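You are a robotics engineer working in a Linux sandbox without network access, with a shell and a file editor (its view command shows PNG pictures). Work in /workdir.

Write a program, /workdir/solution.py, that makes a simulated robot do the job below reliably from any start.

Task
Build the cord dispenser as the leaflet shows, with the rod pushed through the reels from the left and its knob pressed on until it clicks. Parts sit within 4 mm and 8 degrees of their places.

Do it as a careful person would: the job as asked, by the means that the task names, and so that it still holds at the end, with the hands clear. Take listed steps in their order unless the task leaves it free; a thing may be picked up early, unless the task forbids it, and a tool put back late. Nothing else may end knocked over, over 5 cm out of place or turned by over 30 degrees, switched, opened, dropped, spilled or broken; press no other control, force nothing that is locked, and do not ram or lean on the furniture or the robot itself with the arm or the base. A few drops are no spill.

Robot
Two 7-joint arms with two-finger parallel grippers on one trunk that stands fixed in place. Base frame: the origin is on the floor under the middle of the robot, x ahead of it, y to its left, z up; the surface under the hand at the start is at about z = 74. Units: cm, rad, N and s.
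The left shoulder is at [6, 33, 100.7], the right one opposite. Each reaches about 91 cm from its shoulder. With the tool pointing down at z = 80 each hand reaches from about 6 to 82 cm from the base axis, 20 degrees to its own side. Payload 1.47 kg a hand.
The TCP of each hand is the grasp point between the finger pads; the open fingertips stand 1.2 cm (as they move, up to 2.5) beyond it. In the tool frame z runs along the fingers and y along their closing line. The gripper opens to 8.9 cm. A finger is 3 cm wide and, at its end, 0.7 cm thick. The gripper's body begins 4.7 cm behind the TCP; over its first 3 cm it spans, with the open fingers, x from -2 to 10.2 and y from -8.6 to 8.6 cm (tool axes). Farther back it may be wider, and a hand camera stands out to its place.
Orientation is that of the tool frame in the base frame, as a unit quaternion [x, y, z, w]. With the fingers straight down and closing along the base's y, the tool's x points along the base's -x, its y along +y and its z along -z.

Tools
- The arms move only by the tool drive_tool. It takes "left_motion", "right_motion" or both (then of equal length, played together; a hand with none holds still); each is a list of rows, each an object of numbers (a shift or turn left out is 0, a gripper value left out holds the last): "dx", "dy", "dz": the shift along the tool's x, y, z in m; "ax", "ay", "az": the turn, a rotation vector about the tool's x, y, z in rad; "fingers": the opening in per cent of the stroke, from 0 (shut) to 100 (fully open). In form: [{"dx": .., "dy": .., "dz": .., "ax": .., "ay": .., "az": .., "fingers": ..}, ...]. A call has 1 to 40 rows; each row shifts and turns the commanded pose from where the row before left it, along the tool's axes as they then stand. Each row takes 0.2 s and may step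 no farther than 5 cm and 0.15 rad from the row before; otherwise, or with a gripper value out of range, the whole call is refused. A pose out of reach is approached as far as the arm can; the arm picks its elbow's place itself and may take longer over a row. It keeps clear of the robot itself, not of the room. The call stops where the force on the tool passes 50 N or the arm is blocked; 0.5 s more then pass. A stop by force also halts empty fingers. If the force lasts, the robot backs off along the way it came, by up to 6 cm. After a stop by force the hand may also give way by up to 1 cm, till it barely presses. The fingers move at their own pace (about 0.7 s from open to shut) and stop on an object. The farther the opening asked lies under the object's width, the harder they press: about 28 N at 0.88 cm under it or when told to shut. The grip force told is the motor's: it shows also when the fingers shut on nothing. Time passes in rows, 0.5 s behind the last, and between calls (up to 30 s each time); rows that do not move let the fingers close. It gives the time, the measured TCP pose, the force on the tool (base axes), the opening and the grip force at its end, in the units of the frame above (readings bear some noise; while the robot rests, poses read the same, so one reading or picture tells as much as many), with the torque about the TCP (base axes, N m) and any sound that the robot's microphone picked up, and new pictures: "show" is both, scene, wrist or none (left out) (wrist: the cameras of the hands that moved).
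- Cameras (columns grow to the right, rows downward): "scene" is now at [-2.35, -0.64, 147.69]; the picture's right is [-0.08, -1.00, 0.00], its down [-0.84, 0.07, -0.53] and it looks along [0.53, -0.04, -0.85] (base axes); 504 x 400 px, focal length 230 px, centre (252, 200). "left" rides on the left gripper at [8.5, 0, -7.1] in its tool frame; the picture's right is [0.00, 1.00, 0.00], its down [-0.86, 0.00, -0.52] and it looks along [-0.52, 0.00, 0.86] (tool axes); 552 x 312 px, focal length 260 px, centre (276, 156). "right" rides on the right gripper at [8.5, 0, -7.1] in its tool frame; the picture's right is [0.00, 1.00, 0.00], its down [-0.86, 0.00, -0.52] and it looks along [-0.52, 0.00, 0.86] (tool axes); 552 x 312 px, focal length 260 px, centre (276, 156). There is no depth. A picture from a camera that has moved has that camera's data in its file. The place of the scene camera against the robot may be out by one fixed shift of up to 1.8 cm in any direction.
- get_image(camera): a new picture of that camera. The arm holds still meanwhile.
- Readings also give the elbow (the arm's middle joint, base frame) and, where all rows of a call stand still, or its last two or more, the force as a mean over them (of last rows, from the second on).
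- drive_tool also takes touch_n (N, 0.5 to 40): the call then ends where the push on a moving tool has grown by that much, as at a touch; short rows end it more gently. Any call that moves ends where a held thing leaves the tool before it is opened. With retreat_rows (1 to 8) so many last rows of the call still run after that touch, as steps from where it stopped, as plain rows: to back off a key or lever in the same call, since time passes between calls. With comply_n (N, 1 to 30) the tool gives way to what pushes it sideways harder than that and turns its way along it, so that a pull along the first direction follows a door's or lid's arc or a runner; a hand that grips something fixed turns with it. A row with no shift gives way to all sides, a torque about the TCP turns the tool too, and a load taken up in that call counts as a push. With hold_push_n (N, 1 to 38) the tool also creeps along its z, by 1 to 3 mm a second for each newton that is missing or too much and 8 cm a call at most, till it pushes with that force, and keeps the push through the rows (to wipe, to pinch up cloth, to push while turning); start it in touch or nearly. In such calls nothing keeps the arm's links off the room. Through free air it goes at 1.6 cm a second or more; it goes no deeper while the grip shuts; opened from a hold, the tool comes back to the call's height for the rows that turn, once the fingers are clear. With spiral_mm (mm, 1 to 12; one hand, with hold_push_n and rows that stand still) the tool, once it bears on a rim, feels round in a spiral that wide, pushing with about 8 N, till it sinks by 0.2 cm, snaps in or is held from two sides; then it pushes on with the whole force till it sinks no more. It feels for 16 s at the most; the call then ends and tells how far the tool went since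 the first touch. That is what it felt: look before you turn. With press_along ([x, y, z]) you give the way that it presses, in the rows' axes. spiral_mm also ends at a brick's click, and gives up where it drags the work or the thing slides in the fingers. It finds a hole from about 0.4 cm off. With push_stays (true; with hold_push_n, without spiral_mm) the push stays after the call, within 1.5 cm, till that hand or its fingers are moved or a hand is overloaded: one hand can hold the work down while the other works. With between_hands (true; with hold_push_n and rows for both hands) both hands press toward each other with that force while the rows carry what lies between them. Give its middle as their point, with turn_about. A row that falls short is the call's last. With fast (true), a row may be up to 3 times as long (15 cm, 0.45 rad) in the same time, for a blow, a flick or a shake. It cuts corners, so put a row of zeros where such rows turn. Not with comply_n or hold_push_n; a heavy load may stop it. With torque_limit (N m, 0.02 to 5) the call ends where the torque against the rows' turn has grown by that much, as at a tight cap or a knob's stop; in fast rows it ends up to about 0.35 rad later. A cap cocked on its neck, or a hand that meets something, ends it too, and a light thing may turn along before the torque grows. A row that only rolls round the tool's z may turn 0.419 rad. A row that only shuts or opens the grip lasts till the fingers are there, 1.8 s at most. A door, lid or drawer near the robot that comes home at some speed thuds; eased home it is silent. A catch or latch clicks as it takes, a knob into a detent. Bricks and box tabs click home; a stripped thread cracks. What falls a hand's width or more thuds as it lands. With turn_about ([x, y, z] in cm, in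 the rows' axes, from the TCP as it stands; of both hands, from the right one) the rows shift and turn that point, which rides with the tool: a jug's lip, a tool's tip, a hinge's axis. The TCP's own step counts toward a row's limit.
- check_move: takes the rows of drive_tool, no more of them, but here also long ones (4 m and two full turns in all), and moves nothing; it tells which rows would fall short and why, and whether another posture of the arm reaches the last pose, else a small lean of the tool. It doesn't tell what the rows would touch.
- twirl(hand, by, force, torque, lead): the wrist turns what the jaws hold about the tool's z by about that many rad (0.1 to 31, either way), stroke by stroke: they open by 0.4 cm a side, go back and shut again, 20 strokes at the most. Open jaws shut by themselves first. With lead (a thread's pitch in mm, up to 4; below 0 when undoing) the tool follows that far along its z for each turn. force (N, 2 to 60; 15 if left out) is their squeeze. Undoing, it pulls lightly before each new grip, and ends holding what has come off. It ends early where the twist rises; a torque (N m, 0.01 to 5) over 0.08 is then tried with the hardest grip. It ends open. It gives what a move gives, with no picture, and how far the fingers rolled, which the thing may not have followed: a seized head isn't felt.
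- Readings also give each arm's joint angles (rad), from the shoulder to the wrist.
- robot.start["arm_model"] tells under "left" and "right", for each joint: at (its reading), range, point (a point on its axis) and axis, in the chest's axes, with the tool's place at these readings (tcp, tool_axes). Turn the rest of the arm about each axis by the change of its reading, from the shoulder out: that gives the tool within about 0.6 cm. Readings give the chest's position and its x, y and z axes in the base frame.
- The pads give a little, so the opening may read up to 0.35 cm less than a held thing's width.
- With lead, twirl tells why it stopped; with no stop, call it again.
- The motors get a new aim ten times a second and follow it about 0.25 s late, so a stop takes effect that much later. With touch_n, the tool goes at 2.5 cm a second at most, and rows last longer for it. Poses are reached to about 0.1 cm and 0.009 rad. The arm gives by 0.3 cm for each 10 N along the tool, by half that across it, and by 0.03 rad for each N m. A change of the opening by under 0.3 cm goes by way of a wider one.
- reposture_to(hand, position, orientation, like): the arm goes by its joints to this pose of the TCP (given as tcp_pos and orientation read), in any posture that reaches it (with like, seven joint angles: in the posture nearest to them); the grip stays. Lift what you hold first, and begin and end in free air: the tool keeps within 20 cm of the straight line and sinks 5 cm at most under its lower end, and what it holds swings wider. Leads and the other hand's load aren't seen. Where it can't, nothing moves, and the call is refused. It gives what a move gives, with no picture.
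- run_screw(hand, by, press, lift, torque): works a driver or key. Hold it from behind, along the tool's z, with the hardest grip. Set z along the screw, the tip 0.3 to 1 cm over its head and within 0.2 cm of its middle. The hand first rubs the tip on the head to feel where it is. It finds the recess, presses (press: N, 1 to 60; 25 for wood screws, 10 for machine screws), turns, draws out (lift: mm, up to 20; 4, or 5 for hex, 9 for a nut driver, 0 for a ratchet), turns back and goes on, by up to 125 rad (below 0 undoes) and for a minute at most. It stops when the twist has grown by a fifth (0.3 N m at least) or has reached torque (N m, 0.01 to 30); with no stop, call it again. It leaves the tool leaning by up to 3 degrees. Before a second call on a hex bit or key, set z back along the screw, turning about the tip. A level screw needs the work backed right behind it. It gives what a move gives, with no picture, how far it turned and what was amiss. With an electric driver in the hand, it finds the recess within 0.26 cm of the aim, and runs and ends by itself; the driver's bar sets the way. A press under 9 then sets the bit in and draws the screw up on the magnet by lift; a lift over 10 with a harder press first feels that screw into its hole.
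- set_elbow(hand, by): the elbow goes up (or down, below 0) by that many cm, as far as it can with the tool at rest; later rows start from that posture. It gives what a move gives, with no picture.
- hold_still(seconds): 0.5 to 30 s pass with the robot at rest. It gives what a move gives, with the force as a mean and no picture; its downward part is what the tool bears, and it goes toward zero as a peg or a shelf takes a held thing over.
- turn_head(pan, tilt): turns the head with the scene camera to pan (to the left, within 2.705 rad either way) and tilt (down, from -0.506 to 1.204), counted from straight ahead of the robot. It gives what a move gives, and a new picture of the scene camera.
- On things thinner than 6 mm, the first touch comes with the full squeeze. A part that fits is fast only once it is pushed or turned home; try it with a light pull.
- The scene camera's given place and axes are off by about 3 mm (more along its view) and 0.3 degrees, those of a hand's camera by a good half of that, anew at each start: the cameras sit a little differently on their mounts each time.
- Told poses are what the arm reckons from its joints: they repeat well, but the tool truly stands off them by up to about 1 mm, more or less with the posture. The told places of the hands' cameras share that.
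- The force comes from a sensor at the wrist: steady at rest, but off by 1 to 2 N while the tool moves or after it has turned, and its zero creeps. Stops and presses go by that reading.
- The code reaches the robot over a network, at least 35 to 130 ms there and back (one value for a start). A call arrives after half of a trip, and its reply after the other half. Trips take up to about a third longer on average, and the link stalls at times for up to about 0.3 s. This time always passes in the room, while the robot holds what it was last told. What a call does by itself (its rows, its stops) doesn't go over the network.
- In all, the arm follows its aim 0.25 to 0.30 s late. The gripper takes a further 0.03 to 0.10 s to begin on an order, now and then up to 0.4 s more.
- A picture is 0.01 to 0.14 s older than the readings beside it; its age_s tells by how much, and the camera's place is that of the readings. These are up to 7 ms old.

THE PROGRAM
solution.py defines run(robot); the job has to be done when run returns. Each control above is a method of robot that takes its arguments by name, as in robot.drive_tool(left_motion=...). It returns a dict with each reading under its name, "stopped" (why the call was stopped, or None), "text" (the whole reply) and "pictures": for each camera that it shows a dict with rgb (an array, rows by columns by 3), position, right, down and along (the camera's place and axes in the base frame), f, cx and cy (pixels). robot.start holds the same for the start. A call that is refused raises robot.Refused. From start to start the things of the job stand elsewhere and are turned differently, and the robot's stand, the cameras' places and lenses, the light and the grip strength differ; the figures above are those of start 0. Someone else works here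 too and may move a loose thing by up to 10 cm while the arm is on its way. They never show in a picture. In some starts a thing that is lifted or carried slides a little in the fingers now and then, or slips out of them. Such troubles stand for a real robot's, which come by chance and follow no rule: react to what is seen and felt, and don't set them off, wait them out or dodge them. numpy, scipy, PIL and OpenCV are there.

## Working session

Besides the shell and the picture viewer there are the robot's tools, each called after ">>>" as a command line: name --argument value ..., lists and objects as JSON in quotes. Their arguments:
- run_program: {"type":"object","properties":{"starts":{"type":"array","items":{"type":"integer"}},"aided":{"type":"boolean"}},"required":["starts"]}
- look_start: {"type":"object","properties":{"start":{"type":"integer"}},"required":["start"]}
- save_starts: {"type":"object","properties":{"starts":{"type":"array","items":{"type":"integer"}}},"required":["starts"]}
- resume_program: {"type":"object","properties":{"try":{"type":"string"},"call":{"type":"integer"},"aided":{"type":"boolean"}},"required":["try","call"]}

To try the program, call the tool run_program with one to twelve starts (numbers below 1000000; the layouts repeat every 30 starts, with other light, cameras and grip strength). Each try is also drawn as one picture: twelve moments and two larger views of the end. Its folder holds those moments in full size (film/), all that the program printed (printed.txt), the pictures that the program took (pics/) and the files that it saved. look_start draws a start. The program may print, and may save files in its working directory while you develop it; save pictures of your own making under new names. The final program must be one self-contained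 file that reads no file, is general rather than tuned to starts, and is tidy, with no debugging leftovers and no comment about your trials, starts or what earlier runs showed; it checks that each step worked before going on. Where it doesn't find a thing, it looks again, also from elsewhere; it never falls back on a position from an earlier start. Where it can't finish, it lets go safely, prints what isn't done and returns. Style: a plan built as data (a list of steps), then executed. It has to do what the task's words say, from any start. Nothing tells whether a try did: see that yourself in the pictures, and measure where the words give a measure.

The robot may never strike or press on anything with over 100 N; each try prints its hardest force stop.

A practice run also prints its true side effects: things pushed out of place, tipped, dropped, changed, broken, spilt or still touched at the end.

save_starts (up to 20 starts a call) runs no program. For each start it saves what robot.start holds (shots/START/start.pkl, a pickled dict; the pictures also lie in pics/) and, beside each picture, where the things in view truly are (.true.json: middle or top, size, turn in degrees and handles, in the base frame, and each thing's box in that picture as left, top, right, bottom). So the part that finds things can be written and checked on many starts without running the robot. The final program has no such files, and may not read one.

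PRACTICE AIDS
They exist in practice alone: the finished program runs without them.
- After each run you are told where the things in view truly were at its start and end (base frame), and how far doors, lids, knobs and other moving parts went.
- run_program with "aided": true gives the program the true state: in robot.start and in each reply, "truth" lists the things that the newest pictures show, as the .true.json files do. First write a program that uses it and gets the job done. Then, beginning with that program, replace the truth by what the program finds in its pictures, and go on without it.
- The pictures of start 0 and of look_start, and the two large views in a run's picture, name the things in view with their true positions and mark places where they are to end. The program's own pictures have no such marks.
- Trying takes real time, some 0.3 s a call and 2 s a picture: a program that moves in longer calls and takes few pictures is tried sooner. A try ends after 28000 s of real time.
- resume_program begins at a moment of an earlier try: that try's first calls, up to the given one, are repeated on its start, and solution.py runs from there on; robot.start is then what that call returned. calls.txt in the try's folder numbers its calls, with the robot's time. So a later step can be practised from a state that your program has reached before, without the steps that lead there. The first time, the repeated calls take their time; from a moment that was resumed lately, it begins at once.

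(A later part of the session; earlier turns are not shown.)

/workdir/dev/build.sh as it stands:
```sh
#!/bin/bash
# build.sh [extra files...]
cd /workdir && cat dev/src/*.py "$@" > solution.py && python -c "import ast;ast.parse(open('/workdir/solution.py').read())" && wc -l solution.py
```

```bash
cd /workdir && cat dev/src/4_arms.py dev/src/5_world.py dev/src/6_grips.py
```

```text
# ---------------------------------------------------------------- arms

STROKE = 8.88
HAND_BLOCKS = [box((2, 10.3), both(4.6), (-11, -4.7)), box(both(3.9), both(5.5), (-16, -9)),
               box(both(5), both(5), (-32, -16))]


@functools.cache
def hand_blocks(opening):
    return finger_blocks(opening) + HAND_BLOCKS


class Arm:
    """One arm: its joints, its latest readings, the pose that it aims at and its camera's mount."""

    def __init__(self, name, start):
        model = start["arm_model"][name]
        chest = pose(start["chest position"], Rotation.from_matrix(np.transpose(start["chest axes"])).as_matrix())
        self.name, self.side = name, 1 if name == "left" else -1
        self.zero, self.limits = np.array(model["at"]), np.array(model["range"])
        self.points = apply(chest, model["point"])
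        self.axes = np.array([unit(axis) for axis in model["axis"]]) @ chest[:3, :3].T
        self.home = chest @ pose(model["tcp"], Rotation.from_matrix(np.transpose(model["tool_axes"])).as_matrix())
        self.mount = CAMERA_MOUNT
        self.read(start)
        self.aim = self.tool

    def read(self, reply):
        self.tool = pose(reply[self.name + "_tcp_pos"], Rotation.from_quat(reply[self.name + "_orientation"]).as_matrix())
        self.opening = reply[self.name + "_opening"]
        self.force = np.array(reply[self.name + "_force"])
        self.joints = np.array(reply[self.name + "_joint angles"])

    def chain(self, joints):
        """The tool's pose, and each joint's point and axis."""
        link, points, axes = np.eye(4), [], []
        for point, axis, angle in zip(self.points, self.axes, joints - self.zero):
            points.append(apply(link, point))
            axes.append(link[:3, :3] @ axis)
            spin = cv2.Rodrigues(axis * angle)[0]
            link = link @ pose(point - spin @ point, spin)
        return link @ self.home, np.array(points), np.array(axes)

    def solve_from(self, goal, joints):
        for step in range(45):
            tool, points, axes = self.chain(joints)
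            error = np.r_[(goal[:3, 3] - tool[:3, 3]) / 30, tool[:3, :3] @ turn_between(tool, goal)]
            jacobian = np.vstack([np.cross(axes, tool[:3, 3] - points).T / 30, axes.T])
            solver = jacobian.T @ np.linalg.inv(jacobian @ jacobian.T + 1e-3 * np.eye(6))
            upright = -0.4 * joints[2] * np.eye(7)[2] * (step < 35)
            change = solver @ error + upright - solver @ jacobian @ upright
            if np.abs(change).max() < 2e-3:
                break
            joints = np.clip(joints + change * min(1, 0.5 / np.abs(change).max()),
                             self.limits[:, 0] + 0.1, self.limits[:, 1] - 0.1)
        return joints if np.linalg.norm(error) < 0.01 else None

    def solve(self, goal):
        """Joint angles that reach the pose with the elbow up, or None."""
        reach = goal[:3, 3] - 27 * goal[:3, 2] - self.points[1]
        swing = np.arctan2(reach[1], reach[0])
        roll = wrap(heading(goal @ DOWN) - swing - PI)
        for last in (self.side * roll, 2, -2):
            joints = self.solve_from(goal, np.array([-self.side * swing, 0, 0, 2.2, 0, 1.0, last]))
            if joints is not None and abs(joints[2]) < 0.5:
                return joints
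        return None


def path_through(start, waypoints, step, spin):
    path = [start]
    for goal in waypoints:
        first = path[-1]
        count = int(np.ceil(max(gap(first, goal) / step, np.linalg.norm(turn_between(first, goal)) / spin, 1e-3)))
        path += [blend(first, goal, (k + 1) / count) for k in range(count)]
    return path


def row_between(a, b, opening=None):
    values = np.r_[apply(inverse(a), b[:3, 3]) / 100, turn_between(a, b)]
    row = {key: float(value) for key, value in zip(("dx", "dy", "dz", "ax", "ay", "az"), values)}
    if opening is not None:
        row["fingers"] = float(np.clip(100 * opening / STROKE, 0, 100))
    return row


class Body:
    """The robot's controls, with poses in place of rows."""

    def __init__(self, robot):
        self.robot = robot
        self.left, self.right = self.arms = Arm("left", robot.start), Arm("right", robot.start)

    def other(self, arm):
        return self.right if arm is self.left else self.left

    def call(self, control, **arguments):
        try:
            reply = getattr(self.robot, control)(**arguments)
        except self.robot.Refused as refusal:
            raise Trouble(f"the robot refused {control}: {refusal}")
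        for arm in self.arms:
            arm.read(reply)
        return reply

    def drive(self, arm, waypoints, step=4.0, opening=None, still=0, **options):
        """Moves the tool in straight lines through the waypoints and gives the last reply."""
        path = path_through(arm.aim, waypoints, step, 0.14)
        path += path[-1:] * still
        while True:
            part, path = path[:41], path[40:]
            rows = [row_between(a, b, opening) for a, b in zip(part, part[1:])]
            reply = self.call("drive_tool", **{arm.name + "_motion": rows}, **options)
            arm.aim = arm.tool if reply["stopped"] else self.held_to_readings(arm, part[-1])
            if "left the tool" in (reply["stopped"] or ""):
                raise Trouble(f"the part slipped out of the {arm.name} hand")
            if reply["stopped"] or len(path) < 2:
                return reply

    @staticmethod
    def held_to_readings(arm, aim):
        """The tool comes to rest within half a millimetre of its aim, so a larger gap corrects the aim."""
        offset = np.clip(aim[:3, 3] - arm.tool[:3, 3], -0.06, 0.06)
        twist = np.clip(turn_between(arm.tool, aim), -0.006, 0.006)
        return pose(offset) @ arm.tool @ turn(twist)

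    def move(self, arm, *waypoints, **options):
        """A move through free air, which has to arrive."""
        reply = self.drive(arm, waypoints, **options)
        if reply["stopped"] or not alike(arm.tool, waypoints[-1], 1, 0.06):
            raise Trouble(f"the {arm.name} hand did not get through ({reply['stopped'] or 'out of reach'})")
        return reply

    def reposture(self, arm, goal, joints):
        self.call("reposture_to", hand=arm.name, position=goal[:3, 3].tolist(), like=joints.tolist(),
                  orientation=Rotation.from_matrix(goal[:3, :3]).as_quat().tolist())
        arm.aim = self.held_to_readings(arm, goal)

    def set_fingers(self, arm, opening):
        return self.drive(arm, [arm.aim], opening=opening, still=1)


# ---------------------------------------------------------------- what stands where

SURE, PLAUSIBLE, GONE = 0.58, 0.45, 0.3
WALL_GAP = 8.0


def separation(first, second):
    """A lower bound of the distance between two lists of solids (pose, blocks); below 0 where they overlap."""
    least = 5.0
    for (place_a, blocks_a), (place_b, blocks_b) in itertools.product(first, second):
        b_in_a, a_in_b = inverse(place_a) @ place_b, inverse(place_b) @ place_a
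        middles = apply(b_in_a, [b.middle for b in blocks_b])
        radii = np.array([b.radius for b in blocks_b])
        for a in blocks_a:
            for k in np.flatnonzero(a.distance(middles) - radii < least):
                least = min(least, max(a.outside(apply(b_in_a, blocks_b[k].corners)),
                                       blocks_b[k].outside(apply(a_in_b, a.corners))))
    return least


def corners_of(solids):
    return np.vstack([apply(place, block.corners) for place, blocks in solids for block in blocks])


def lowest(solids):
    return corners_of(solids)[:, 2].min()


def mean_of(scores):
    scores = [score for score in scores if score is not None]
    return float(np.mean(scores)) if scores else None


class World:
    """Each known thing with its holder (None for the table, another thing's name or an arm) and its pose there."""

    def __init__(self, body):
        self.body, self.things = body, {name: ("rest", local) for name, local in ON_REST.items()}
        self.wall, self.fallen, self.last_seen = max(arm.tool[1, 3] for arm in body.arms) + 14, set(), {}

    def holder(self, name):
        return self.things[name][0] if name in self.things else "unknown"

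    def place(self, name):
        holder, local = self.things[name]
        return local if holder is None else (holder.tool if isinstance(holder, Arm) else self.place(holder)) @ local

    def put(self, name, place, holder=None):
        anchor = UPRIGHT if holder is None else holder.tool if isinstance(holder, Arm) else self.place(holder)
        self.things[name] = (holder, inverse(anchor) @ place)

    def forget(self, name):
        self.last_seen[name] = self.place(name)[:2, 3]
        del self.things[name]

    def load(self, holder):
        """What a thing or an arm carries, with the poses there."""
        return {name: local for name, (carrier, local) in self.things.items() if carrier == holder}

    def known(self, name):
        holder = self.holder(name)
        return holder is None or isinstance(holder, Arm) or (holder != "unknown" and self.known(holder))

    def solids(self, without=()):
        return [(self.place(name), SHAPES[name].blocks) for name in self.things
                if self.known(name) and name not in without and self.holder(name) not in without]

    def view(self, arm, picture):
        other = self.body.other(arm)
        screens = [(arm.tool, finger_blocks(arm.opening)), (other.tool, hand_blocks(other.opening))]
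        return View(picture, arm.tool @ arm.mount, screens)

    def room(self, solids, without=()):
        """How far these solids stay from the wall and from all other things."""
        return min(self.wall - corners_of(solids)[:, 1].max(), separation(solids, self.solids(without)))

    def fit(self, name, guess, views, spread=ON_TABLE, axes=np.eye(3), reaches=(5, 3, 2, 1.5)):
        """Fits a thing to the views from a guess: its score, None where it is out of sight, and its pose."""
        shape, load = SHAPES[name], self.load(name)
        near = [(p, blocks) for p, blocks in self.solids([name]) if gap(p, guess) < 30]
        carried = [(guess @ local, SHAPES[part].blocks) for part, local in load.items()]
        place = refine(shape, guess, views, spread, axes, near + carried, reaches)
        group = [(shape, place)] + [(SHAPES[part], place @ local) for part, local in load.items()]
        trust = 0.9 if isinstance(self.holder(name), Arm) else 0.0
        own, *others = [mean_of(agreement(s, p, view, near + [(q, t.blocks) for t, q in group if q is not p], trust)
                                for view in views) for s, p in group]
        support = mean_of(others)
        return (own if own is None or support is None else 0.6 * own + 0.4 * support), place

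    def search(self, name, view, fallen=False):
        """The best pose of a thing anywhere on the table in this view, with its score."""
        shape, best = SHAPES[name], (0.0, None)
        for guess in candidates(shape, view, shape.stances if fallen else shape.stances[:1], self.solids([name])):
            score, place = self.fit(name, guess, [view])
            if (score or 0) > best[0] and view.shows(shape, place) > 0.6:
                best = (score, place)
        return best

    def nearby(self, name, view):
        """Fits a thing of the table at its known place, or a little off it."""
        old = SHAPES[name].settled(self.place(name))
        best = self.fit(name, old, [view])
        if best[0] is not None and best[0] < SURE:
            for x, y in itertools.product((-0.7, 0, 0.7), repeat=2):
                score, place = self.fit(name, shift(x, y) @ old, [view], reaches=(8, 5, 3, 2, 1.5))
                if (score or 0) > best[0] + 0.05:
                    best = (score, place)
        return best

    def follow(self, name, view, least=0.6):
        """Confirms a thing of the table at its place, or finds it elsewhere, or forgets it. True if it was seen."""
        score, place = None, None
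        if self.known(name) and view.shows(SHAPES[name], self.place(name)) > least:
            score, place = self.nearby(name, view)
        if (score or 0) < SURE:
            found, elsewhere = self.search(name, view, name in self.fallen)
            if found > max(SURE, (score or 0) + 0.05):
                score, place = found, elsewhere
        if score is not None and score > PLAUSIBLE:
            self.put(name, place)
            return True
        if score is not None and score < GONE:
            self.forget(name)
        return False

    def observe(self, view):
        """Follows all that stands on the table and gives the names of what was seen."""
        seen = [name for name in SHAPES if name != "leaflet" and self.holder(name) in (None, "unknown")
                and self.follow(name, view)]
        if "rest" in seen:
            self.wall = max(self.wall, corners_of(self.solids(["leaflet"]))[:, 1].max() + WALL_GAP)
        return seen


# ---------------------------------------------------------------- grips and seats

Grip = collections.namedtuple("Grip", "tool width")
Part = collections.namedtuple("Part", "seat likenesses grips helps")


def grips(tips, approach, closing, width, senses=(1, -1)):
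    """Tool poses in a part's frame, with the middle of the fingertips at tips."""
    z = unit(approach)
    origin = np.asarray(tips) - z * fingertip(width)
    return [Grip(pose(origin, np.column_stack([np.cross(s * closing, z), s * closing, z])), width) for s in senses]


HALF_TURNS = [UPRIGHT, turn(Z, PI)]
SPINS = [turn(Z, angle) for angle in np.arange(24) * PI / 12]


def divider_part(x):
    helps = [grip for s in (1, -1) for grip in grips((0.22 * s, 0, 1.85), s * X, Z, 3.7)]
    return Part(shift(x, AXLE_Y, SLOT_Z), HALF_TURNS, grips((0, 0, 2.2), -Z, Y, 5.7), helps)


def reel_part(x):
    helps = [grip for s in (1, -1) for grip in grips((0, 0, 1.25 * s), s * Z, X, 2 * REEL_R)]
    return Part(shift(x, AXLE_Y, REEL_Z) @ turn(Y, PI / 2), SPINS + [spin @ DOWN for spin in SPINS],
                grips((0.8, 0, 0), X, Y, 2 * REEL_R), helps)


# Each part's seat in the base, the turns that leave it alike, the grips that fit it
# and the grips with which the other hand can pass it on.
PARTS = {
    "base": Part(UPRIGHT, [UPRIGHT], grips((0, AXLE_Y, 1.8), -Z, Y, 2 * RAIL_Y), []),
    "first divider": divider_part(SLOT_X),
    "second divider": divider_part(-SLOT_X),
    "red reel": reel_part(-BAY_X),
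    "yellow reel": reel_part(0),
    "blue reel": reel_part(BAY_X),
    "rod": Part(shift(-WALL_X) @ ALONG_AXLE, [UPRIGHT], grips((1, 0, 6), X + 0.27 * Z, Y, 1.0, [1]), []),
    "knob": Part(shift(WALL_X) @ ALONG_AXLE @ DOWN, SPINS,
                 grips((-0.8, 0, -0.88), Z - 0.47 * X, Y, 2 * KNOB_R, [1]), []),
    "comb": Part(shift(0, PIN_Y, PLATE_Z), HALF_TURNS, grips((0, 0, 2.0), -Z, Y, 1.6),
                 [grip for s in (1, -1) for x in (4.2, -4.2) for grip in grips((x, 0.6 * s, 1.5), s * Y, Z, 3.0)]),
}
```

```bash
cd /workdir && cat dev/src/7_hands.py
```

```text
# ---------------------------------------------------------------- looking, picking and passing

Way = collections.namedtuple("Way", "likeness picker pick fitter grip")

CRUISE = TABLE + 9.5
HOVER = 8.0


def wide(grip):
    return min(grip.width + 2.2, STROKE)


class Hands:
    """Gets parts from the table into the right grip."""

    def __init__(self, robot):
        self.body = Body(robot)
        self.world = World(self.body)
        self.grip = {}

    def loaded(self, arm, tool, opening=None):
        """The solids of a hand at this pose, with what it carries."""
        solids = [(tool, hand_blocks(round(opening or arm.opening, 1)))]
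        for name, local in self.world.load(arm).items():
            solids.append((tool @ local, SHAPES[name].blocks))
        return solids

    def route(self, arm, goal, joints, opening):
        """Waypoints to the goal that pass over everything, the wrist turning the way that its joints allow."""
        held = list(self.world.load(arm))
        other = self.body.other(arm)
        count = int(max(gap(arm.aim, goal) / 7, np.abs(joints - arm.joints).max() / 0.3)) + 1
        shares = np.arange(count + 1) / count
        plain = [pose(blend(arm.aim, goal, s)[:3, 3], arm.chain(arm.joints + s * (joints - arm.joints))[0][:3, :3])
                 for s in shares]
        plain[0], plain[-1] = arm.aim, goal
        routes = []
        for retreat in (0, 5, 10, 16):
            tools, rooms = [], [2.0]
            for share, tool in zip(shares, plain):
                inward = unit((36 - tool[0, 3], 6 * arm.side - tool[1, 3], 0.1))
                tool = pose(inward * retreat * min(1, 2 * np.sin(PI * share))) @ tool
                tool = shift(z=max(0, CRUISE - lowest(self.loaded(arm, tool, opening)))) @ tool
                tools.append(tool)
                if 0 < share < 1:
                    solids = self.loaded(arm, tool, opening)
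                    rooms += [self.world.room(solids, held), separation(solids, self.loaded(other, other.tool)) - 1]
            routes.append((min(rooms), tools))
            if min(rooms) > 1.5:
                break
        return max(routes, key=lambda route: route[0])[1]

    def travel(self, arm, goal, opening=None, **options):
        """Goes to a pose in free air and arrives with the elbow up."""
        joints = arm.solve(goal)
        if joints is None:
            raise Trouble(f"a pose is out of the {arm.name} hand's reach")
        if gap(arm.aim, goal) > 3 or np.abs(joints - arm.joints).max() > 0.5:
            route = self.route(arm, goal, joints, opening)
            self.body.drive(arm, route, opening=opening)
            above = arm.solve(route[-1])
            if above is not None and (np.abs(above - arm.joints).max() > 0.45 or gap(arm.tool, route[-1]) > 1):
                self.body.reposture(arm, route[-1], above)
        return self.body.move(arm, goal, opening=opening, still=1, **options)

    def park(self, arm):
        goal = shift(36, 21 if arm.side > 0 else -30, TABLE + 24) @ turn(Z, -arm.side * PI / 2) @ DOWN
        if gap(arm.tool, goal) > 2 and not self.world.load(arm):
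            self.travel(arm, goal, STROKE)

    def look(self, arm, reply=None):
        """The view of a hand's camera, from the reply of a move or from a new picture."""
        reply = reply or self.body.robot.get_image(camera=arm.name)
        return self.world.view(arm, reply["pictures"][arm.name])

    def overview(self, arm, x, y):
        """Looks straight down on the table round this point."""
        tool = shift(x + 3.6, y, TABLE + 27) @ DOWN @ turn(Y, 0.54)
        if arm.solve(tool) is None:
            tool = shift(x - 3.6, y, TABLE + 27) @ turn(Z, PI) @ DOWN @ turn(Y, 0.54)
        return self.travel(arm, tool, STROKE, show="wrist")

    def survey(self):
        """Calibrates the hand cameras and finds everything on the table."""
        start, views = self.body.robot.start, []
        for arm in self.body.arms:
            arm.mount = camera_on_fingers([start["pictures"][arm.name]], arm.opening)[0]
            views.append(self.look(arm, start))
        for view in views:
            self.world.observe(view)
        leaflet = find_leaflet(views, self.world.solids())
        if leaflet is not None:
            self.world.put("leaflet", leaflet)
            for name in self.world.load(None):
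                if name != "leaflet" and SHAPES["leaflet"].blocks[0].distance(
                        apply(inverse(leaflet), self.world.place(name)[None, :3, 3] + Z)) < 0:
                    del self.world.things[name]
        middle = self.world.place("base")[0, 3] - 5 if self.world.known("base") else 44
        for arm in self.body.arms:
            reply = self.overview(arm, np.clip(middle, 38, 56), 17 if arm.side > 0 else -21)
            arm.mount = camera_on_fingers([start["pictures"][arm.name], reply["pictures"][arm.name]], arm.opening)[0]
            self.world.observe(self.look(arm, reply))
        for name in PARTS:
            self.find(name)

    def find(self, name):
        """Looks over the table until the part's place is known."""
        spots = [(42, 14), (42, -16), (56, 14), (56, -16), (32, 8), (34, -12), (46, -34), (46, 0)]
        if name in self.world.last_seen:
            spots.insert(0, np.clip(self.world.last_seen[name], (32, -40), (60, 20)))
        for x, y in spots:
            if self.world.known(name):
                return
            arm = self.body.left if y > 0 else self.body.right
            if not self.world.load(arm):
                self.park(self.body.other(arm))
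                self.world.observe(self.look(arm, self.overview(arm, x, y)))
        if not self.world.known(name):
            raise Trouble(f"the {name} is nowhere to be seen")

    def pick_posture(self, arm, name, place, grip):
        """The room round the hand and its wrist's angle on taking a part that lies at place; None where it can't."""
        tool = place @ grip.tool
        if tool[2, 2] > -0.85 or lowest([(tool, hand_blocks(grip.width))]) < TABLE + 0.05:
            return None
        room = self.world.room([(shift(z=up) @ tool, hand_blocks(wide(grip))) for up in (0, 3, HOVER)], [name])
        if room < 0.1:
            return None
        low, high = arm.solve(tool), arm.solve(shift(z=HOVER) @ tool)
        return None if low is None or high is None or np.abs(low - high).max() > 1 else (room, low[6])

    def fit_posture(self, arm, name, grip, base):
        """The same for seating a part in the base, with the wrist and the camera on the arm's own side."""
        tool = base @ PARTS[name].seat @ grip.tool
        if arm.side * tool[1, 2] > 0.2 or (arm.side * tool[1, 0] < -0.7 and name != "base"):
            return None
        joints = arm.solve(tool)
        room = self.world.room([(tool, hand_blocks(grip.width))], [name, "base"])
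        return None if joints is None or room < 0.1 else (room, joints[6])

    def choose_way(self, name, base):
        """The least awkward way to get a part into a grip that seats it, by one hand or else by both."""
        part, place = PARTS[name], self.world.place(name)
        fits = [(arm, grip, posture) for arm in self.body.arms for grip in part.grips
                if (posture := self.fit_posture(arm, name, grip, base))]
        direct = [(arm, grip, arm, grip, posture) for arm, grip, posture in fits]
        passed = [(self.body.other(arm), help, arm, grip, posture) for arm, grip, posture in fits
                  for help in part.helps if self.meeting_axes(arm, grip, help) is not None]
        for options in (direct, passed):
            ways = []
            for (picker, pick, fitter, grip, (fit_room, fit_wrist)), likeness in itertools.product(options, part.likenesses):
                if posture := self.pick_posture(picker, name, place @ likeness, pick):
                    room, wrist = posture
                    cost = (3 / min(room, 2.5) + 1 / min(fit_room, 2.5) + 0.2 * (abs(wrist) + abs(fit_wrist))
                            + 0.2 * abs(wrist - fit_wrist) * (picker is fitter) - 0.03 * picker.side * place[1, 3])
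                    ways.append((cost, Way(likeness, picker, pick, fitter, grip)))
            if ways:
                return min(ways, key=lambda way: way[0])[1]
        raise Trouble(f"there is no way to take hold of the {name}")

    def sight(self, name, view):
        """Measures a part on the table or on the rest. False if the view does not show it."""
        world = self.world
        seen = world.observe(view)
        if world.holder(name) == "rest" and world.known(name):
            guess = shift(z=TABLE + ON_REST[name][2, 3] - world.place(name)[2, 3]) @ world.place(name)
            score, place = world.fit(name, guess, [view], ON_TABLE * (0.1, 0.1, 0.3, 1, 1, 0.1))
            if (score or 0) > PLAUSIBLE:
                world.put(name, place, "rest")
                return True
        return name in seen

    def descend(self, arm, goal, **options):
        """A straight move that ends at an unexpected touch and backs off from it."""
        start = arm.aim
        reply = self.body.drive(arm, [goal], step=0.5, still=1, touch_n=5, **options)
        if reply["stopped"]:
            self.body.drive(arm, [start])
            raise Trouble(f"the {arm.name} hand met something on its way")
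        return reply

    def close_on(self, arm, name, grip, way_out):
        self.body.set_fingers(arm, 0)
        if not -0.75 < arm.opening - grip.width < 0.35:
            self.body.set_fingers(arm, wide(grip))
            self.body.drive(arm, [way_out])
            raise Trouble(f"the fingers did not close on the {name}")
        self.world.things[name], self.grip[name] = (arm, inverse(grip.tool)), grip

    def pick(self, name, way):
        """Takes a part up. False if it was not lying as thought, so that the way has to be chosen anew."""
        arm, world = way.picker, self.world
        if gap(self.body.other(arm).tool, world.place(name)) < 28:
            self.park(self.body.other(arm))
        world.put(name, world.place(name) @ way.likeness, world.holder(name))
        thought = world.place(name)
        reply = self.travel(arm, shift(z=HOVER) @ thought @ way.pick.tool, wide(way.pick), show="wrist")
        if not self.sight(name, self.look(arm, reply)):
            raise Trouble(f"the {name} is not where it was")
        if not alike(world.place(name), thought, 1.2, 0.2) or not self.pick_posture(arm, name, world.place(name), way.pick):
            return False
        thought = world.place(name)
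        goal = thought @ way.pick.tool
        self.body.move(arm, shift(z=HOVER - 2) @ goal)
        score, place = world.fit(name, thought, [self.look(arm, self.descend(arm, goal, show="wrist"))])
        if (score or 0) < GONE or not alike(place, thought, 0.5, 0.1):
            self.body.move(arm, shift(z=HOVER) @ goal)
            return False
        self.close_on(arm, name, way.pick, shift(z=HOVER) @ goal)
        reply = self.body.drive(arm, [shift(z=5) @ arm.aim], step=1.5, still=1, show="wrist")
        self.check_held(arm, name, [self.look(arm, reply)])
        return True

    def holds(self, arm, name):
        return -0.75 < arm.opening - self.grip[name].width < 0.35

    def check_held(self, arm, name, views):
        """Measures how a part sits in the fingers. One view shows whether it has slid, two show where it is."""
        world, before, middle = self.world, self.world.place(name), SHAPES[name].middle
        if not self.holds(arm, name):
            raise Trouble(f"the {name} has slipped out")
        gripped, local = inverse(self.grip[name].tool), world.things[name][1]
        pitch = turn_between(UPRIGHT, local @ inverse(gripped))[1]
        centre = apply(local, middle)

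        def tried(x, z, swing, spread=IN_FINGERS):
            axes = turn(Y, pitch + swing) @ gripped
            at = centre + (x, 0, z)
            at[1] = apply(gripped, middle)[1]
            guess = arm.tool @ pose(at - apply(axes, middle)) @ axes
            score, place = world.fit(name, guess, views, spread, arm.tool[:3, :3], (3, 2, 1.5))
            change = np.linalg.norm(apply(place, middle) - apply(before, middle))
            return (score or 0) - 0.04 * change - 0.1 * np.linalg.norm(turn_between(before, place)), place

        score, place = tried(0, 0, 0, IN_FINGERS if len(views) > 1 else AT_REST)
        if score < SURE or not alike(place, before, 0.15, 0.025):
            starts = itertools.product((-0.8, -0.4, 0, 0.4, 0.8), (-0.8, -0.4, 0, 0.4, 0.8, 1.3), (-0.15, 0, 0.15))
            score, place = max((tried(*start) for start in starts), key=lambda item: item[0])
        elif len(views) == 1:
            return
        if score < GONE:
            raise Trouble(f"the {name} is not seen in the fingers")
        world.put(name, place, arm)

    def meeting_axes(self, taker, grip, help):
        """The part's turn at which two hands in these grips lean toward each other; None if they would clash."""
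        if separation([(grip.tool, hand_blocks(wide(grip)))], [(help.tool, hand_blocks(wide(help)))]) < 0.1:
            return None
        taking, giving = grip.tool[:3, 2], help.tool[:3, 2]
        down, left = unit(taking + giving), unit(giving - taking) * taker.side
        return turn(X, 0.26 * taker.side) @ inverse(pose(axes=np.column_stack([np.cross(left, -down), left, -down])))

    def meeting_place(self, name, way):
        """A low place over a free patch of the table where both hands can hold the part."""
        axes = self.meeting_axes(way.fitter, way.grip, way.pick)
        things = corners_of(self.world.solids([name]))

        def cost(spot):
            free = np.linalg.norm(things[:, :2] - spot[:2], axis=1).min()
            return 0.3 * np.hypot(spot[0] - 44, spot[1] + 10 * way.fitter.side) - min(free, 9) + spot[2]

        spots = itertools.product(range(36, 61, 4), range(-22, 23, 4), TABLE + np.array([11, 14, 17, 20]))
        for spot in sorted(spots, key=cost):
            place = pose(spot) @ axes
            holds = ((way.picker, place @ way.pick.tool), (way.fitter, place @ way.grip.tool))
            poses = [(arm, tool @ shift(z=back)) for arm, tool in holds for back in (0, -HOVER)]
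            hands = [(tool, hand_blocks(STROKE)) for _, tool in poses]
            if (min(self.world.room(hands, [name]), lowest(hands) - TABLE) > 2.5
                    and all(arm.solve(tool) is not None for arm, tool in poses)):
                return place
        raise Trouble(f"there is no room to pass the {name} on")

    def pass_on(self, name, way):
        """Hands a part over in the air."""
        giver, taker, world = way.picker, way.fitter, self.world
        reply = self.travel(giver, self.meeting_place(name, way) @ way.pick.tool, show="wrist")
        self.check_held(giver, name, [self.look(giver, reply)])
        reply = self.travel(taker, world.place(name) @ way.grip.tool @ shift(z=-HOVER), wide(way.grip), show="wrist")
        for back in (-3.0, 0.0):
            score, place = world.fit(name, world.place(name), [self.look(taker, reply)], LOOSE * 0.3)
            if (score or 0) < PLAUSIBLE:
                raise Trouble(f"the {taker.name} hand does not see the {name}")
            world.put(name, place, giver)
            reply = self.descend(taker, place @ way.grip.tool @ shift(z=back), show="wrist" if back else "none")
        self.close_on(taker, name, way.grip, taker.aim @ shift(z=-HOVER))
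        self.body.set_fingers(giver, wide(way.pick))
        self.body.move(giver, giver.aim @ shift(z=-HOVER))

    def fetch(self, name, base):
        """Gets a part into a grip that seats it in the base at that pose, and gives the arm."""
        if isinstance(self.world.holder(name), Arm):
            return self.world.holder(name)
        for _ in range(4):
            self.find(name)
            way = self.choose_way(name, base)
            if self.pick(name, way):
                if way.fitter is not way.picker:
                    self.pass_on(name, way)
                return way.fitter
        raise Trouble(f"the {name} does not stay where it is seen")

    def let_go(self, arm, name, holder, spread=1.2):
        """Opens the fingers a little, leaves the part with its new holder and draws the hand back."""
        self.world.put(name, self.world.place(name), holder)
        self.body.set_fingers(arm, min(self.grip[name].width + spread, STROKE))
        return self.body.move(arm, shift(z=HOVER) @ arm.aim, step=2.5, still=1, show="wrist")

    def recover(self):
        """After trouble: notes what the fingers have lost and lifts both hands clear."""
        for arm in self.body.arms:
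            for name in self.world.load(arm):
                if not self.holds(arm, name):
                    self.world.forget(name)
                    self.world.fallen.add(name)
            rise = CRUISE - lowest(self.loaded(arm, arm.tool))
            if rise > 0.5:
                self.body.drive(arm, [shift(z=rise) @ arm.aim], step=2)
```

```bash
cd /workdir && cat dev/src/8_job.py dev/hooks.py dev/resume.py dev/off.py dev/sub.py
```

```text
# ---------------------------------------------------------------- the job

def upright_on_table(place):
    return shift(*place[:2, 3], TABLE) @ turn(Z, heading(place))


class Job(Hands):
    """The steps of the leaflet."""

    def base_spot(self):
        """A free place where the base faces the robot and both hands have room along its axle."""
        world, now = self.world, upright_on_table(self.world.place("base"))
        strokes = [box((-29, 0), both(3.5, AXLE_Y), (3.4, 12)), box((0, 20), both(9, AXLE_Y), (3.4, 12)),
                   box(both(16), both(9, AXLE_Y), (7, 16))]

        def cost(place):
            return (gap(place, now) + 0.5 * np.hypot(place[0, 3] - 47, place[1, 3])
                    + 12 * abs(wrap(heading(place) + PI / 2)))

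        spots = [shift(now[0, 3] + x, now[1, 3] + y, TABLE) @ turn(Z, yaw - PI / 2)
                 for x in range(-8, 9, 2) for y in range(-10, 11, 2) for yaw in (0, -0.2, 0.2)]
        spots = sorted(spots, key=cost)
        if abs(wrap(heading(now) + PI / 2)) < 0.3:
            spots.insert(0, now)
        for margin in (3.0, 1.5, 0.4):
            for place in spots:
                if (place[1, 3] < world.wall - 33
                        and separation([(place, SHAPES["base"].blocks[:3])], world.solids(["base"])) > margin
                        and separation([(place, strokes)], world.solids(["base", *ON_REST])) > 0.2):
                    return place
        raise Trouble("there is no free place for the base")

    def set_base(self, name):
        """Turns the base so that its pins face the robot."""
        self.find(name)
        spot = self.base_spot()
        if alike(spot, self.world.place(name), 0.5, 0.05):
            return
        arm = self.fetch(name, spot)
        reply = self.travel(arm, shift(z=4) @ spot @ self.grip[name].tool, show="wrist")
        view = self.look(arm, reply)
        self.check_held(arm, name, [view])
        self.world.observe(view)
        goal = self.base_spot() @ inverse(self.world.things[name][1])
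        self.body.move(arm, shift(z=3.5) @ goal)
        self.body.drive(arm, [shift(z=-0.6) @ goal], step=0.3, touch_n=4)
        view = self.look(arm, self.let_go(arm, name, None, 2))
        self.world.put(name, upright_on_table(self.world.place(name)))
        if name not in self.world.observe(view):
            raise Trouble("the base is not seen standing on the table")

    def tool_for(self, name, offset):
        """The tool's pose that puts the held part at its seat, shifted by offset along the base's axes."""
        return self.world.place("base") @ pose(offset) @ PARTS[name].seat @ inverse(self.world.things[name][1])

    def vantage(self, arm, target, slant, working):
        """A pose from which a hand sees a point of the base from its own side, turned by slant to front or back.

        It keeps clear of the solids in working.
        """
        base = self.world.place("base")
        for (distance, height), swing in itertools.product(((24, 0.6), (27, 0.62), (30, 0.65), (34, 0.65)), (slant, -slant)):
            out = apply(turn(Z, heading(base) + PI / 2 + arm.side * (PI / 2 + swing)) @ turn(Y, -height), X)
            tool = frame(apply(base, target) + distance * out, -out, np.cross(out, Z)) @ inverse(arm.mount)
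            hand = [(tool, hand_blocks(STROKE))]
            if separation(hand, working) > 3 and self.world.room(hand) > 2 and arm.solve(tool) is not None:
                return tool
        return None

    def watch(self, arm, name, offsets, slant):
        """Has the other hand watch the place where this one holds a part at these offsets from its seat."""
        watcher = self.body.other(arm)
        working = [solid for offset in offsets for solid in self.loaded(arm, self.tool_for(name, offset))]
        tool = self.vantage(watcher, (PARTS[name].seat[0, 3], AXLE_Y, 5), slant, working)
        if tool is None:
            self.park(watcher)
        elif not alike(watcher.tool, tool, 3.5, 0.15):
            self.travel(watcher, tool, STROKE)

    def base_views(self, arm, view):
        """Measures the base in this hand's view, and adds the other hand's view, set right by the base that it shows."""
        world = self.world
        if not world.follow("base", view, 0.2):
            raise Trouble("the base is not where it was")
        second = self.look(self.body.other(arm))
        score, base = world.fit("base", world.place("base"), [second])
        second.camera = world.place("base") @ inverse(base) @ second.camera
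        return [view, second] if (score or 0) > PLAUSIBLE else [view]

    def measure(self, arm, name, reply):
        """Measures the held part against the base, and gives its offset from its seat."""
        view = self.look(arm, reply)
        self.check_held(arm, name, [view])
        self.check_held(arm, name, self.base_views(arm, view))
        return self.offset(name)

    def offset(self, name):
        return (inverse(self.world.place("base")) @ self.world.place(name))[:3, 3] - PARTS[name].seat[:3, 3]

    def line_up(self, arm, name, far, near, slant=0.3):
        """Brings the held part by sight to just before its seat."""
        for _ in range(3):
            before = self.world.place("base")
            self.watch(arm, name, (far, near, 0.4 * near), slant)
            self.measure(arm, name, self.travel(arm, self.tool_for(name, far), show="wrist"))
            if alike(self.world.place("base"), before, 1.0, 0.1):
                break
        for _ in range(3):
            self.measure(arm, name, self.descend(arm, self.tool_for(name, near), show="wrist"))
            if alike(arm.tool, self.tool_for(name, near), 0.12, 0.015):
                break

    def check_seated(self, arm, name, reply):
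        """Confirms that a part sits at its place in the base."""
        world = self.world
        views = self.base_views(arm, self.look(arm, reply))
        score, place = world.fit(name, world.place("base") @ PARTS[name].seat, views, LOOSE * 0.3)
        world.put(name, place, "base")
        if (score or 0) < PLAUSIBLE or np.linalg.norm(self.offset(name)) > 0.4:
            raise Trouble(f"the {name} is not seen in its place")

    def feel_in(self, arm, direction):
        """Feels round with a light push for the opening whose rim the held part has met."""
        along = (direction @ arm.tool[:3, :3]).tolist()
        self.body.drive(arm, [arm.aim], still=2, hold_push_n=8, spiral_mm=3, press_along=along)
        arm.aim = arm.tool

    def lower_in(self, name, entry, spread):
        """Lowers a part into its seat from above; entry is the height over the seat at which it first meets the base."""
        self.find("base")
        arm = self.fetch(name, self.world.place("base"))
        self.line_up(arm, name, (entry + 3.5) * Z, (entry + 0.5) * Z)
        self.body.move(arm, self.tool_for(name, (entry + 0.4) * Z))
        self.body.drive(arm, [self.tool_for(name, -0.4 * Z)], step=0.25, touch_n=5)
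        if self.offset(name)[2] > 1.1:
            self.feel_in(arm, -Z)
        if self.offset(name)[2] > 1.1:
            raise Trouble(f"the {name} does not go down")
        self.check_seated(arm, name, self.let_go(arm, name, "base", spread))

    def start_rod(self, name):
        """Feeds the rod through the left wall and the first reels, as far as the fingers on its shaft allow."""
        self.find("base")
        arm = self.fetch(name, self.world.place("base") @ shift(-8))
        self.line_up(arm, name, -(ROD_LENGTH + 3) * X, -(ROD_LENGTH + 0.6) * X, 0.7)
        self.body.move(arm, self.tool_for(name, -(ROD_LENGTH + 0.4) * X))
        for left in (13.5, 8.0):
            reply = self.body.drive(arm, [self.tool_for(name, -left * X)], step=0.4, still=1, touch_n=10, show="wrist")
            if self.measure(arm, name, reply)[0] < -left - 0.6:
                raise Trouble("the rod does not go in")
        views = self.base_views(arm, self.look(arm, self.let_go(arm, name, "base", 1.5)))
        self.world.put(name, self.world.fit(name, self.world.place(name), views, LOOSE * 0.3)[1], "base")

    def behind_head(self, out):
        """The pose at which the shut fingers touch the rod's head while the rod stands out by that much."""
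        tips = (-WALL_X - KNOB_LENGTH - 1.5 - out, AXLE_Y, AXLE_Z - 1.2)
        return self.world.place("base") @ grips(tips, -Z, Y, 0, [1])[0].tool

    def push_rod(self, name):
        """Pushes the rod home by its head."""
        arm, out = self.body.left, -self.offset(name)[0]
        self.travel(arm, shift(z=5) @ self.behind_head(out + 1.2), 0)
        self.descend(arm, self.behind_head(out + 1.2))
        reply = self.body.drive(arm, [self.behind_head(-0.1)], step=0.5, still=1, touch_n=15, show="wrist")
        self.check_seated(arm, name, reply)

    def press_knob(self, name):
        """Presses the knob on against the left hand, which backs the rod's head."""
        self.find("base")
        arm = self.fetch(name, self.world.place("base"))
        backer = self.body.other(arm)
        self.line_up(arm, name, 4.5 * X, 2.6 * X, 0.7)
        self.travel(backer, shift(z=5) @ self.behind_head(1), 0)
        self.world.follow("base", self.look(backer, self.descend(backer, self.behind_head(1), show="wrist")), 0.2)
        self.body.drive(backer, [self.behind_head(0)], step=0.3, touch_n=10)
        self.measure(arm, name, None)
        self.body.move(arm, self.tool_for(name, 2.0 * X))
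        for depth in (1.0, 0.6, 0.3, 0.0, -0.3, -0.6):
            reply = self.body.drive(arm, [self.tool_for(name, depth * X)], step=0.2, still=2, touch_n=30)
            if "click" in reply["text"]:
                break
        self.measure(arm, name, None)
        self.let_go(arm, name, "base", 1.5)
        self.body.move(backer, self.behind_head(1.5), shift(z=HOVER) @ self.behind_head(1.5))
        self.check_seated(arm, name, None)

    def finish(self):
        for arm in self.body.arms:
            self.park(arm)


Step = collections.namedtuple("Step", "outcome action arguments")

PLAN = [
    Step("parts found", Job.survey, ()),
    Step("base standing with its pins toward the robot", Job.set_base, ("base",)),
    Step("first divider in its slot", Job.lower_in, ("first divider", 1.9, 1.2)),
    Step("second divider in its slot", Job.lower_in, ("second divider", 1.9, 1.2)),
    Step("red reel in the left bay", Job.lower_in, ("red reel", 4.4, 1.2)),
    Step("yellow reel in the middle bay", Job.lower_in, ("yellow reel", 3.3, 1.2)),
    Step("blue reel in the right bay", Job.lower_in, ("blue reel", 4.4, 1.2)),
    Step("rod started from the left", Job.start_rod, ("rod",)),
    Step("rod pushed through", Job.push_rod, ("rod",)),
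    Step("knob clicked on", Job.press_knob, ("knob",)),
    Step("comb on its pins", Job.lower_in, ("comb", 1.8, 0.7)),
    Step("hands clear", Job.finish, ()),
]


def run(robot):
    job = Job(robot)
    for step in PLAN:
        for attempt in range(4):
            try:
                if attempt:
                    job.recover()
                step.action(job, *step.arguments)
                break
            except Trouble as trouble:
                print(f"{step.outcome}: {trouble}")
        else:
            print("Not done:", step.outcome)
            return


# ======================= development hooks
import time, pickle, sys, traceback
np.set_printoptions(precision=2, suppress=True, linewidth=200)
_LOG = open('dev.log', 'w'); _S = dict(n=0, job=None, truth={}, t=0, pic=0, views=[], calls=[], raw=[])
_NM = {'base': 'dispenser base', 'red reel': 'red cord reel', 'yellow reel': 'yellow cord reel', 'blue reel': 'blue cord reel', 'comb': 'cord comb',
       'rest': 'parts rest', 'knob': 'rod knob', 'rod': 'reel rod', 'first divider': 'divider', 'second divider': 'divider',
       'yellow case': 'yellow sample case', 'green case': 'green sample case'}
def _log(*a):
    print(*a, file=_LOG, flush=True)
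def _err(name, place):
    ts = [t for t in _S['truth'] if t['name'] == _NM.get(name)]
    if not ts: return ''
    m = apply(place, SHAPES[name].middle); e = min((m - t['centre'] for t in ts), key=np.linalg.norm)
    return f' err{e}'
_call = Body.call
def call(self, control, **k):
    t0 = time.time(); r = _call(self, control, **k); _S['n'] += 1
    if r.get('pictures') and 'truth' in r: _S['truth'] = r['truth']
    h = k.get('hand') or k.get('camera') or ('left' if 'left_motion' in k else 'right')
    rows = k.get(h + '_motion', [])
    opts = {a: b for a, b in k.items() if 'motion' not in a and a not in ('position', 'orientation', 'like', 'hand')}
    if h == 'scene': h = 'left'
    arm = self.left if h == 'left' else self.right
    _log(f"#{_S['N']} t{r['time_s']:.1f} {control[:5]} {h[0]} n{len(rows)} {opts} p{arm.tool[:3,3]} F{arm.force} o{arm.opening} g{r[h+'_grasp_force']} q3={arm.joints[2]:.2f} q7={arm.joints[6]:.2f}",
         'STOP ' + r['stopped'][:(600 if 'spiral_mm' in k else 90)].replace('stopped in ', '').replace('the force on the tool changed by as much as was', 'touch') if r['stopped'] else '', {a: b for a, b in r.items() if 'went' in a or 'mean' in a and h in a} if 'hold_push_n' in k or k.get('touch_n', 0) > 9 else '', [l for l in r['text'].split('\n') if any(w in l for w in ('sound', 'click', 'thud', 'heard'))] or '')
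    _S['calls'].append((control, opts, {a: b for a, b in r.items() if a != 'pictures'}))
    return r
Body.call = call
_fit = World.fit
def fit(self, name, guess, views, *a, **k):
    s, p = _fit(self, name, guess, views, *a, **k)
    if _S.get('holding'): _S['hf'].append((s, p))
    else:
        for view in views: view.fits.append((name, s, p, view.camera))
    if not _S.get('searching') and not _S.get('holding') and (name == _S.get('part') or name == 'base' or (s or 0) < 0.5):
        _log(f"    fit {name} {'None' if s is None else round(s, 2)} moved {p[:3,3]-guess[:3,3]} rot {np.degrees(guess[:3,:3] @ turn_between(guess, p))}{_err(name, p)}")
    return s, p
World.fit = fit
_search = World.search
def search(self, name, view, *a, **k):
    _S['searching'] = True; r = _search(self, name, view, *a, **k); _S['searching'] = False
    if r[0] > 0.4: _log(f"    search {name} {r[0]:.2f} at {r[1][:3,3]}{_err(name, r[1])}")
    return r
World.search = search
def _flush():
    for n, v in _S['views']:
        im = cv2.resize(v.rgb, None, fx=2, fy=2, interpolation=cv2.INTER_CUBIC); best = {}
        for name, s, p, cam in v.fits:
            if (s or 0) >= best.get(name, (-1,))[0]: best[name] = (s or 0, v.camera @ inverse(cam) @ p)
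        for name, (s, p) in best.items():
            rows = visible_edges(SHAPES[name], p, v, [(q, SHAPES[o].blocks) for o, (t, q) in best.items() if o != name and t > 0.45])
            for x, y in (v.project(apply(p, rows[:, :3])) + 0.5) * 2: im[int(y) - 1:int(y) + 1, int(x) - 1:int(x) + 1] = (0, 255, 0) if s > 0.45 else (255, 0, 255)
        im = np.ascontiguousarray(im[::-1, ::-1]); cv2.putText(im, str(n), (5, 25), 0, 0.9, (255, 0, 0), 2)
        cv2.imwrite(f'ov_{n:03d}.jpg', im[..., ::-1], [cv2.IMWRITE_JPEG_QUALITY, 88])
    _S['views'] = []
_view = World.view
def view(self, arm, picture):
    v = _view(self, arm, picture); v.fits = []; _S['pic'] += 1; _S['views'].append((_S['pic'], v)); _log(f"  view {_S['pic']} {arm.name}")
    _S['raw'].append(dict(n=_S['pic'], arm=arm.name, picture=dict(picture), mount=arm.mount, arms={a.name: (a.tool, a.opening) for a in self.body.arms}, truth=_S['truth'], wall=self.wall,
                          grip={k: tuple(g) for k, g in _S['job'].grip.items()},
                          things={k: (h.name if isinstance(h, Arm) else h, l) for k, (h, l) in self.things.items()}))
    if len(_S['views']) > 3:
        keep = _S['views'][-2:]; _S['views'] = _S['views'][:-2]; _flush(); _S['views'] = keep
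    return v
World.view = view
_held = Hands.check_held
def check_held(self, arm, name, views):
    before = self.world.things[name][1]; _S['holding'] = True; _S['hf'] = fits = []
    try: _held(self, arm, name, views)
    finally:
        _S['holding'] = False; now = self.world.things[name][1]; place = self.world.place(name); m = SHAPES[name].middle
        s = [f[0] or 0 for f in fits if alike(f[1], place, 1e-6, 1e-6)] or [f[0] or 0 for f in fits[:1]]
        for view in views: view.fits = [f for f in view.fits if f[0] != name] + [(name, (s or [0])[0], place, view.camera)]
        nom = inverse(self.grip[name].tool)
        _log(f"    held{len(views)} {name} {np.round(s[:1], 2)} first {(fits[0][0] or 0) if fits else -1:.2f} n{len(fits)} moved {apply(now, m) - apply(before, m)} nominal+ {apply(now, m) - apply(nom, m)} rot {np.degrees(nom[:3,:3] @ turn_between(nom, now))}{_err(name, place)}")
Hands.check_held = check_held
_offset = Job.offset
def offset(self, name):
    o = _offset(self, name); seat = self.world.place('base') @ PARTS[name].seat
    _log(f"    offset {name} {o} rot {np.degrees(PARTS[name].seat[:3,:3] @ turn_between(seat, self.world.place(name)))}"); return o
Job.offset = offset
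def _trace(cls, fn):
    f = getattr(cls, fn)
    def g(self, *a, **k):
        t0 = time.process_time(); _log(f"> {fn}", *[x for x in a if isinstance(x, str)])
        if fn == 'fetch': _S['part'] = a[0]
        try: r = f(self, *a, **k)
        except Trouble as e: _log(f"< {fn} TROUBLE {e}"); raise
        if fn == 'choose_way': _log(f"  way {r.picker.name}->{r.fitter.name} cpu {time.process_time()-t0:.1f}")
        return r
    setattr(cls, fn, g)
for _fn in ('fetch', 'choose_way', 'pick', 'pass_on', 'let_go', 'recover'): _trace(Hands, _fn)
for _fn in ('line_up', 'check_seated', 'watch'): _trace(Job, _fn)
_init = Hands.__init__
def init(self, robot):
    _S['job'] = self; _init(self, robot)
Hands.__init__ = init
def _snap():
    j = _S['job']; w = j.world
    return dict(things={k: (h.name if isinstance(h, Arm) else h, l) for k, (h, l) in w.things.items()}, wall=w.wall, fallen=set(w.fallen), last_seen=dict(w.last_seen),
                grip={k: tuple(g) for k, g in j.grip.items()}, arms={a.name: (a.aim, a.mount) for a in j.body.arms}, start=_S['start'], step=_S.get('step'))
class _Robot:
    def __init__(self, robot): self._r = robot; self.start = robot.start; self.Refused = robot.Refused
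    def __getattr__(self, name):
        f = getattr(self._r, name)
        def g(**k):
            _S['snaps'][_S['N']] = _snap(); _S['N'] += 1; r = f(**k)
            if r.get('pictures') and 'truth' in r: _S['truth'] = r['truth']
            return r
        return g
def _stepper(i, step):
    def action(job, *a):
        _S['step'] = i; _log(f"=== step {i} {step.outcome} (after call {_S['N']})"); return step.action(job, *a)
    return step._replace(action=action)
PLAN = [_stepper(i, step) for i, step in enumerate(PLAN)]
RESUME = globals().get('RESUME')
_run = run
def run(robot):
    global PLAN
    t0 = time.time(); _S['truth'] = robot.start.get('truth', []); _S['N'] = 0; _S['snaps'] = {}; robot = _Robot(robot)
    _S['start'] = {k: v for k, v in robot.start.items() if k not in ('pictures', 'truth')}
    if RESUME:
        snap = RESUME['snap']; robot.start = {**snap['start'], **robot.start}; _S['start'] = snap['start']; _S['N'] = RESUME['call']
        PLAN = PLAN[RESUME['step']:RESUME.get('stop')]
        def restore(self, robot):
            _S['job'] = self; _init(self, robot); arms = {a.name: a for a in self.body.arms}; w = self.world
            w.things = {k: (arms.get(h, h), np.array(l)) for k, (h, l) in snap['things'].items()}; w.wall, w.fallen, w.last_seen = snap['wall'], snap['fallen'], snap['last_seen']
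            self.grip = {k: Grip(*g) for k, g in snap['grip'].items()}
            for a in self.body.arms: a.aim, a.mount = snap['arms'][a.name]
            if RESUME.get('first'): exec(RESUME['first'], globals(), dict(self=self, job=self))
        Hands.__init__ = restore
    try: _run(robot)
    except Exception: _log(traceback.format_exc()); raise
    finally:
        _S['snaps'][_S['N']] = _snap()
        _flush(); pickle.dump(_S['raw'], open('views.pkl', 'wb')); pickle.dump(_S['calls'], open('calls.pkl', 'wb')); pickle.dump(_S['snaps'], open('snaps.pkl', 'wb'))
        print('calls', _S['N'], 'views', _S['pic'], 'real', round(time.time() - t0), 'cpu', round(time.process_time()))
"""resume.py RUN CALL [STEP [STOP [first-code]]]: builds solution.py to resume RUN after CALL."""
import sys, glob, pickle, base64, subprocess
run, call = glob.glob(f'/workdir/runs/{sys.argv[1]}*')[0], int(sys.argv[2])
snap = pickle.load(open(run + '/snaps.pkl', 'rb'))[call]
step = int(sys.argv[3]) if len(sys.argv) > 3 else snap['step']
r = dict(snap=snap, call=call, step=step, stop=int(sys.argv[4]) if len(sys.argv) > 4 else None, first=sys.argv[5] if len(sys.argv) > 5 else None)
open('/tmp/resume_data.py', 'w').write(f"\nimport pickle, base64\nRESUME = pickle.loads(base64.b64decode({base64.b64encode(pickle.dumps(r))!r}))\n")
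subprocess.run(['/workdir/dev/build.sh', '/tmp/resume_data.py', 'dev/hooks.py']); print(run, call, step)
import sys, pickle, json, glob, types, time
exec(''.join(open(f).read() for f in sorted(glob.glob('/workdir/dev/src/*.py'))))
np.set_printoptions(precision=2, suppress=True, linewidth=200)
NM = {'base': 'dispenser base', 'red reel': 'red cord reel', 'yellow reel': 'yellow cord reel', 'blue reel': 'blue cord reel', 'comb': 'cord comb',
       'rest': 'parts rest', 'knob': 'rod knob', 'rod': 'reel rod', 'first divider': 'divider', 'second divider': 'divider', 'leaflet': 'leaflet',
       'yellow case': 'yellow sample case', 'green case': 'green sample case'}
@functools.cache
def raws(run): return pickle.load(open(glob.glob(f'/workdir/runs/{run}*/views.pkl')[0], 'rb'))
def load(run, n):
    r = raws(run)[n - 1]; job = Job(types.SimpleNamespace(start=pickle.load(open('/workdir/shots/0/start.pkl', 'rb'))))
    arms = {a.name: a for a in job.body.arms}
    for a in job.body.arms:
        a.tool, a.opening = r['arms'][a.name]; a.aim = a.tool
        ms = [x['mount'] for x in raws(run)[:n + 1] if x['arm'] == a.name]
        if ms: a.mount = ms[-1]
    job.world.things = {k: (arms.get(h, h), l) for k, (h, l) in r['things'].items()}
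    job.world.wall = r.get('wall', 45); job.grip = {k: Grip(*g) for k, g in r.get('grip', {}).items()}
    job.truth = r['truth']
    return job, job.world.view(arms[r['arm']], r['picture']), arms[r['arm']]
def err(job, name, place):
    ts = [t for t in job.truth if t['name'] == NM.get(name)]
    return min((apply(place, SHAPES[name].middle) - t['centre'] for t in ts), key=np.linalg.norm) if ts else None
def overlay(v, items, k=3, crop=None, others=()):
    im = cv2.resize(v.rgb, None, fx=k, fy=k, interpolation=cv2.INTER_CUBIC)
    for name, p in items:
        rows = visible_edges(SHAPES[name], p, v, [(q, SHAPES[o].blocks) for o, q in items if o != name] + list(others))
        for x, y in (v.project(apply(p, rows[:, :3])) + 0.5) * k: cv2.circle(im, (int(x * 8), int(y * 8)), 10, (0, 255, 0), -1, cv2.LINE_AA, 3)
    if crop is not None:
        c = (v.project(crop[0][None])[0] * k).astype(int); r = int(crop[1] * k); im = np.pad(im, ((r, r), (r, r), (0, 0)))[c[1]:c[1] + 2 * r, c[0]:c[0] + 2 * r]
    return np.ascontiguousarray(im[::-1, ::-1, ::-1])
def sub(f, a, b, n=1):
    f = f if '/' in f else [x for x in __import__('glob').glob('/workdir/dev/src/*.py') if f in x][0]
    s = open(f).read(); assert s.count(a) >= 1, (f, a); assert n != 1 or s.count(a) == 1, ('many', f, a); open(f, 'w').write(s.replace(a, b))
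```

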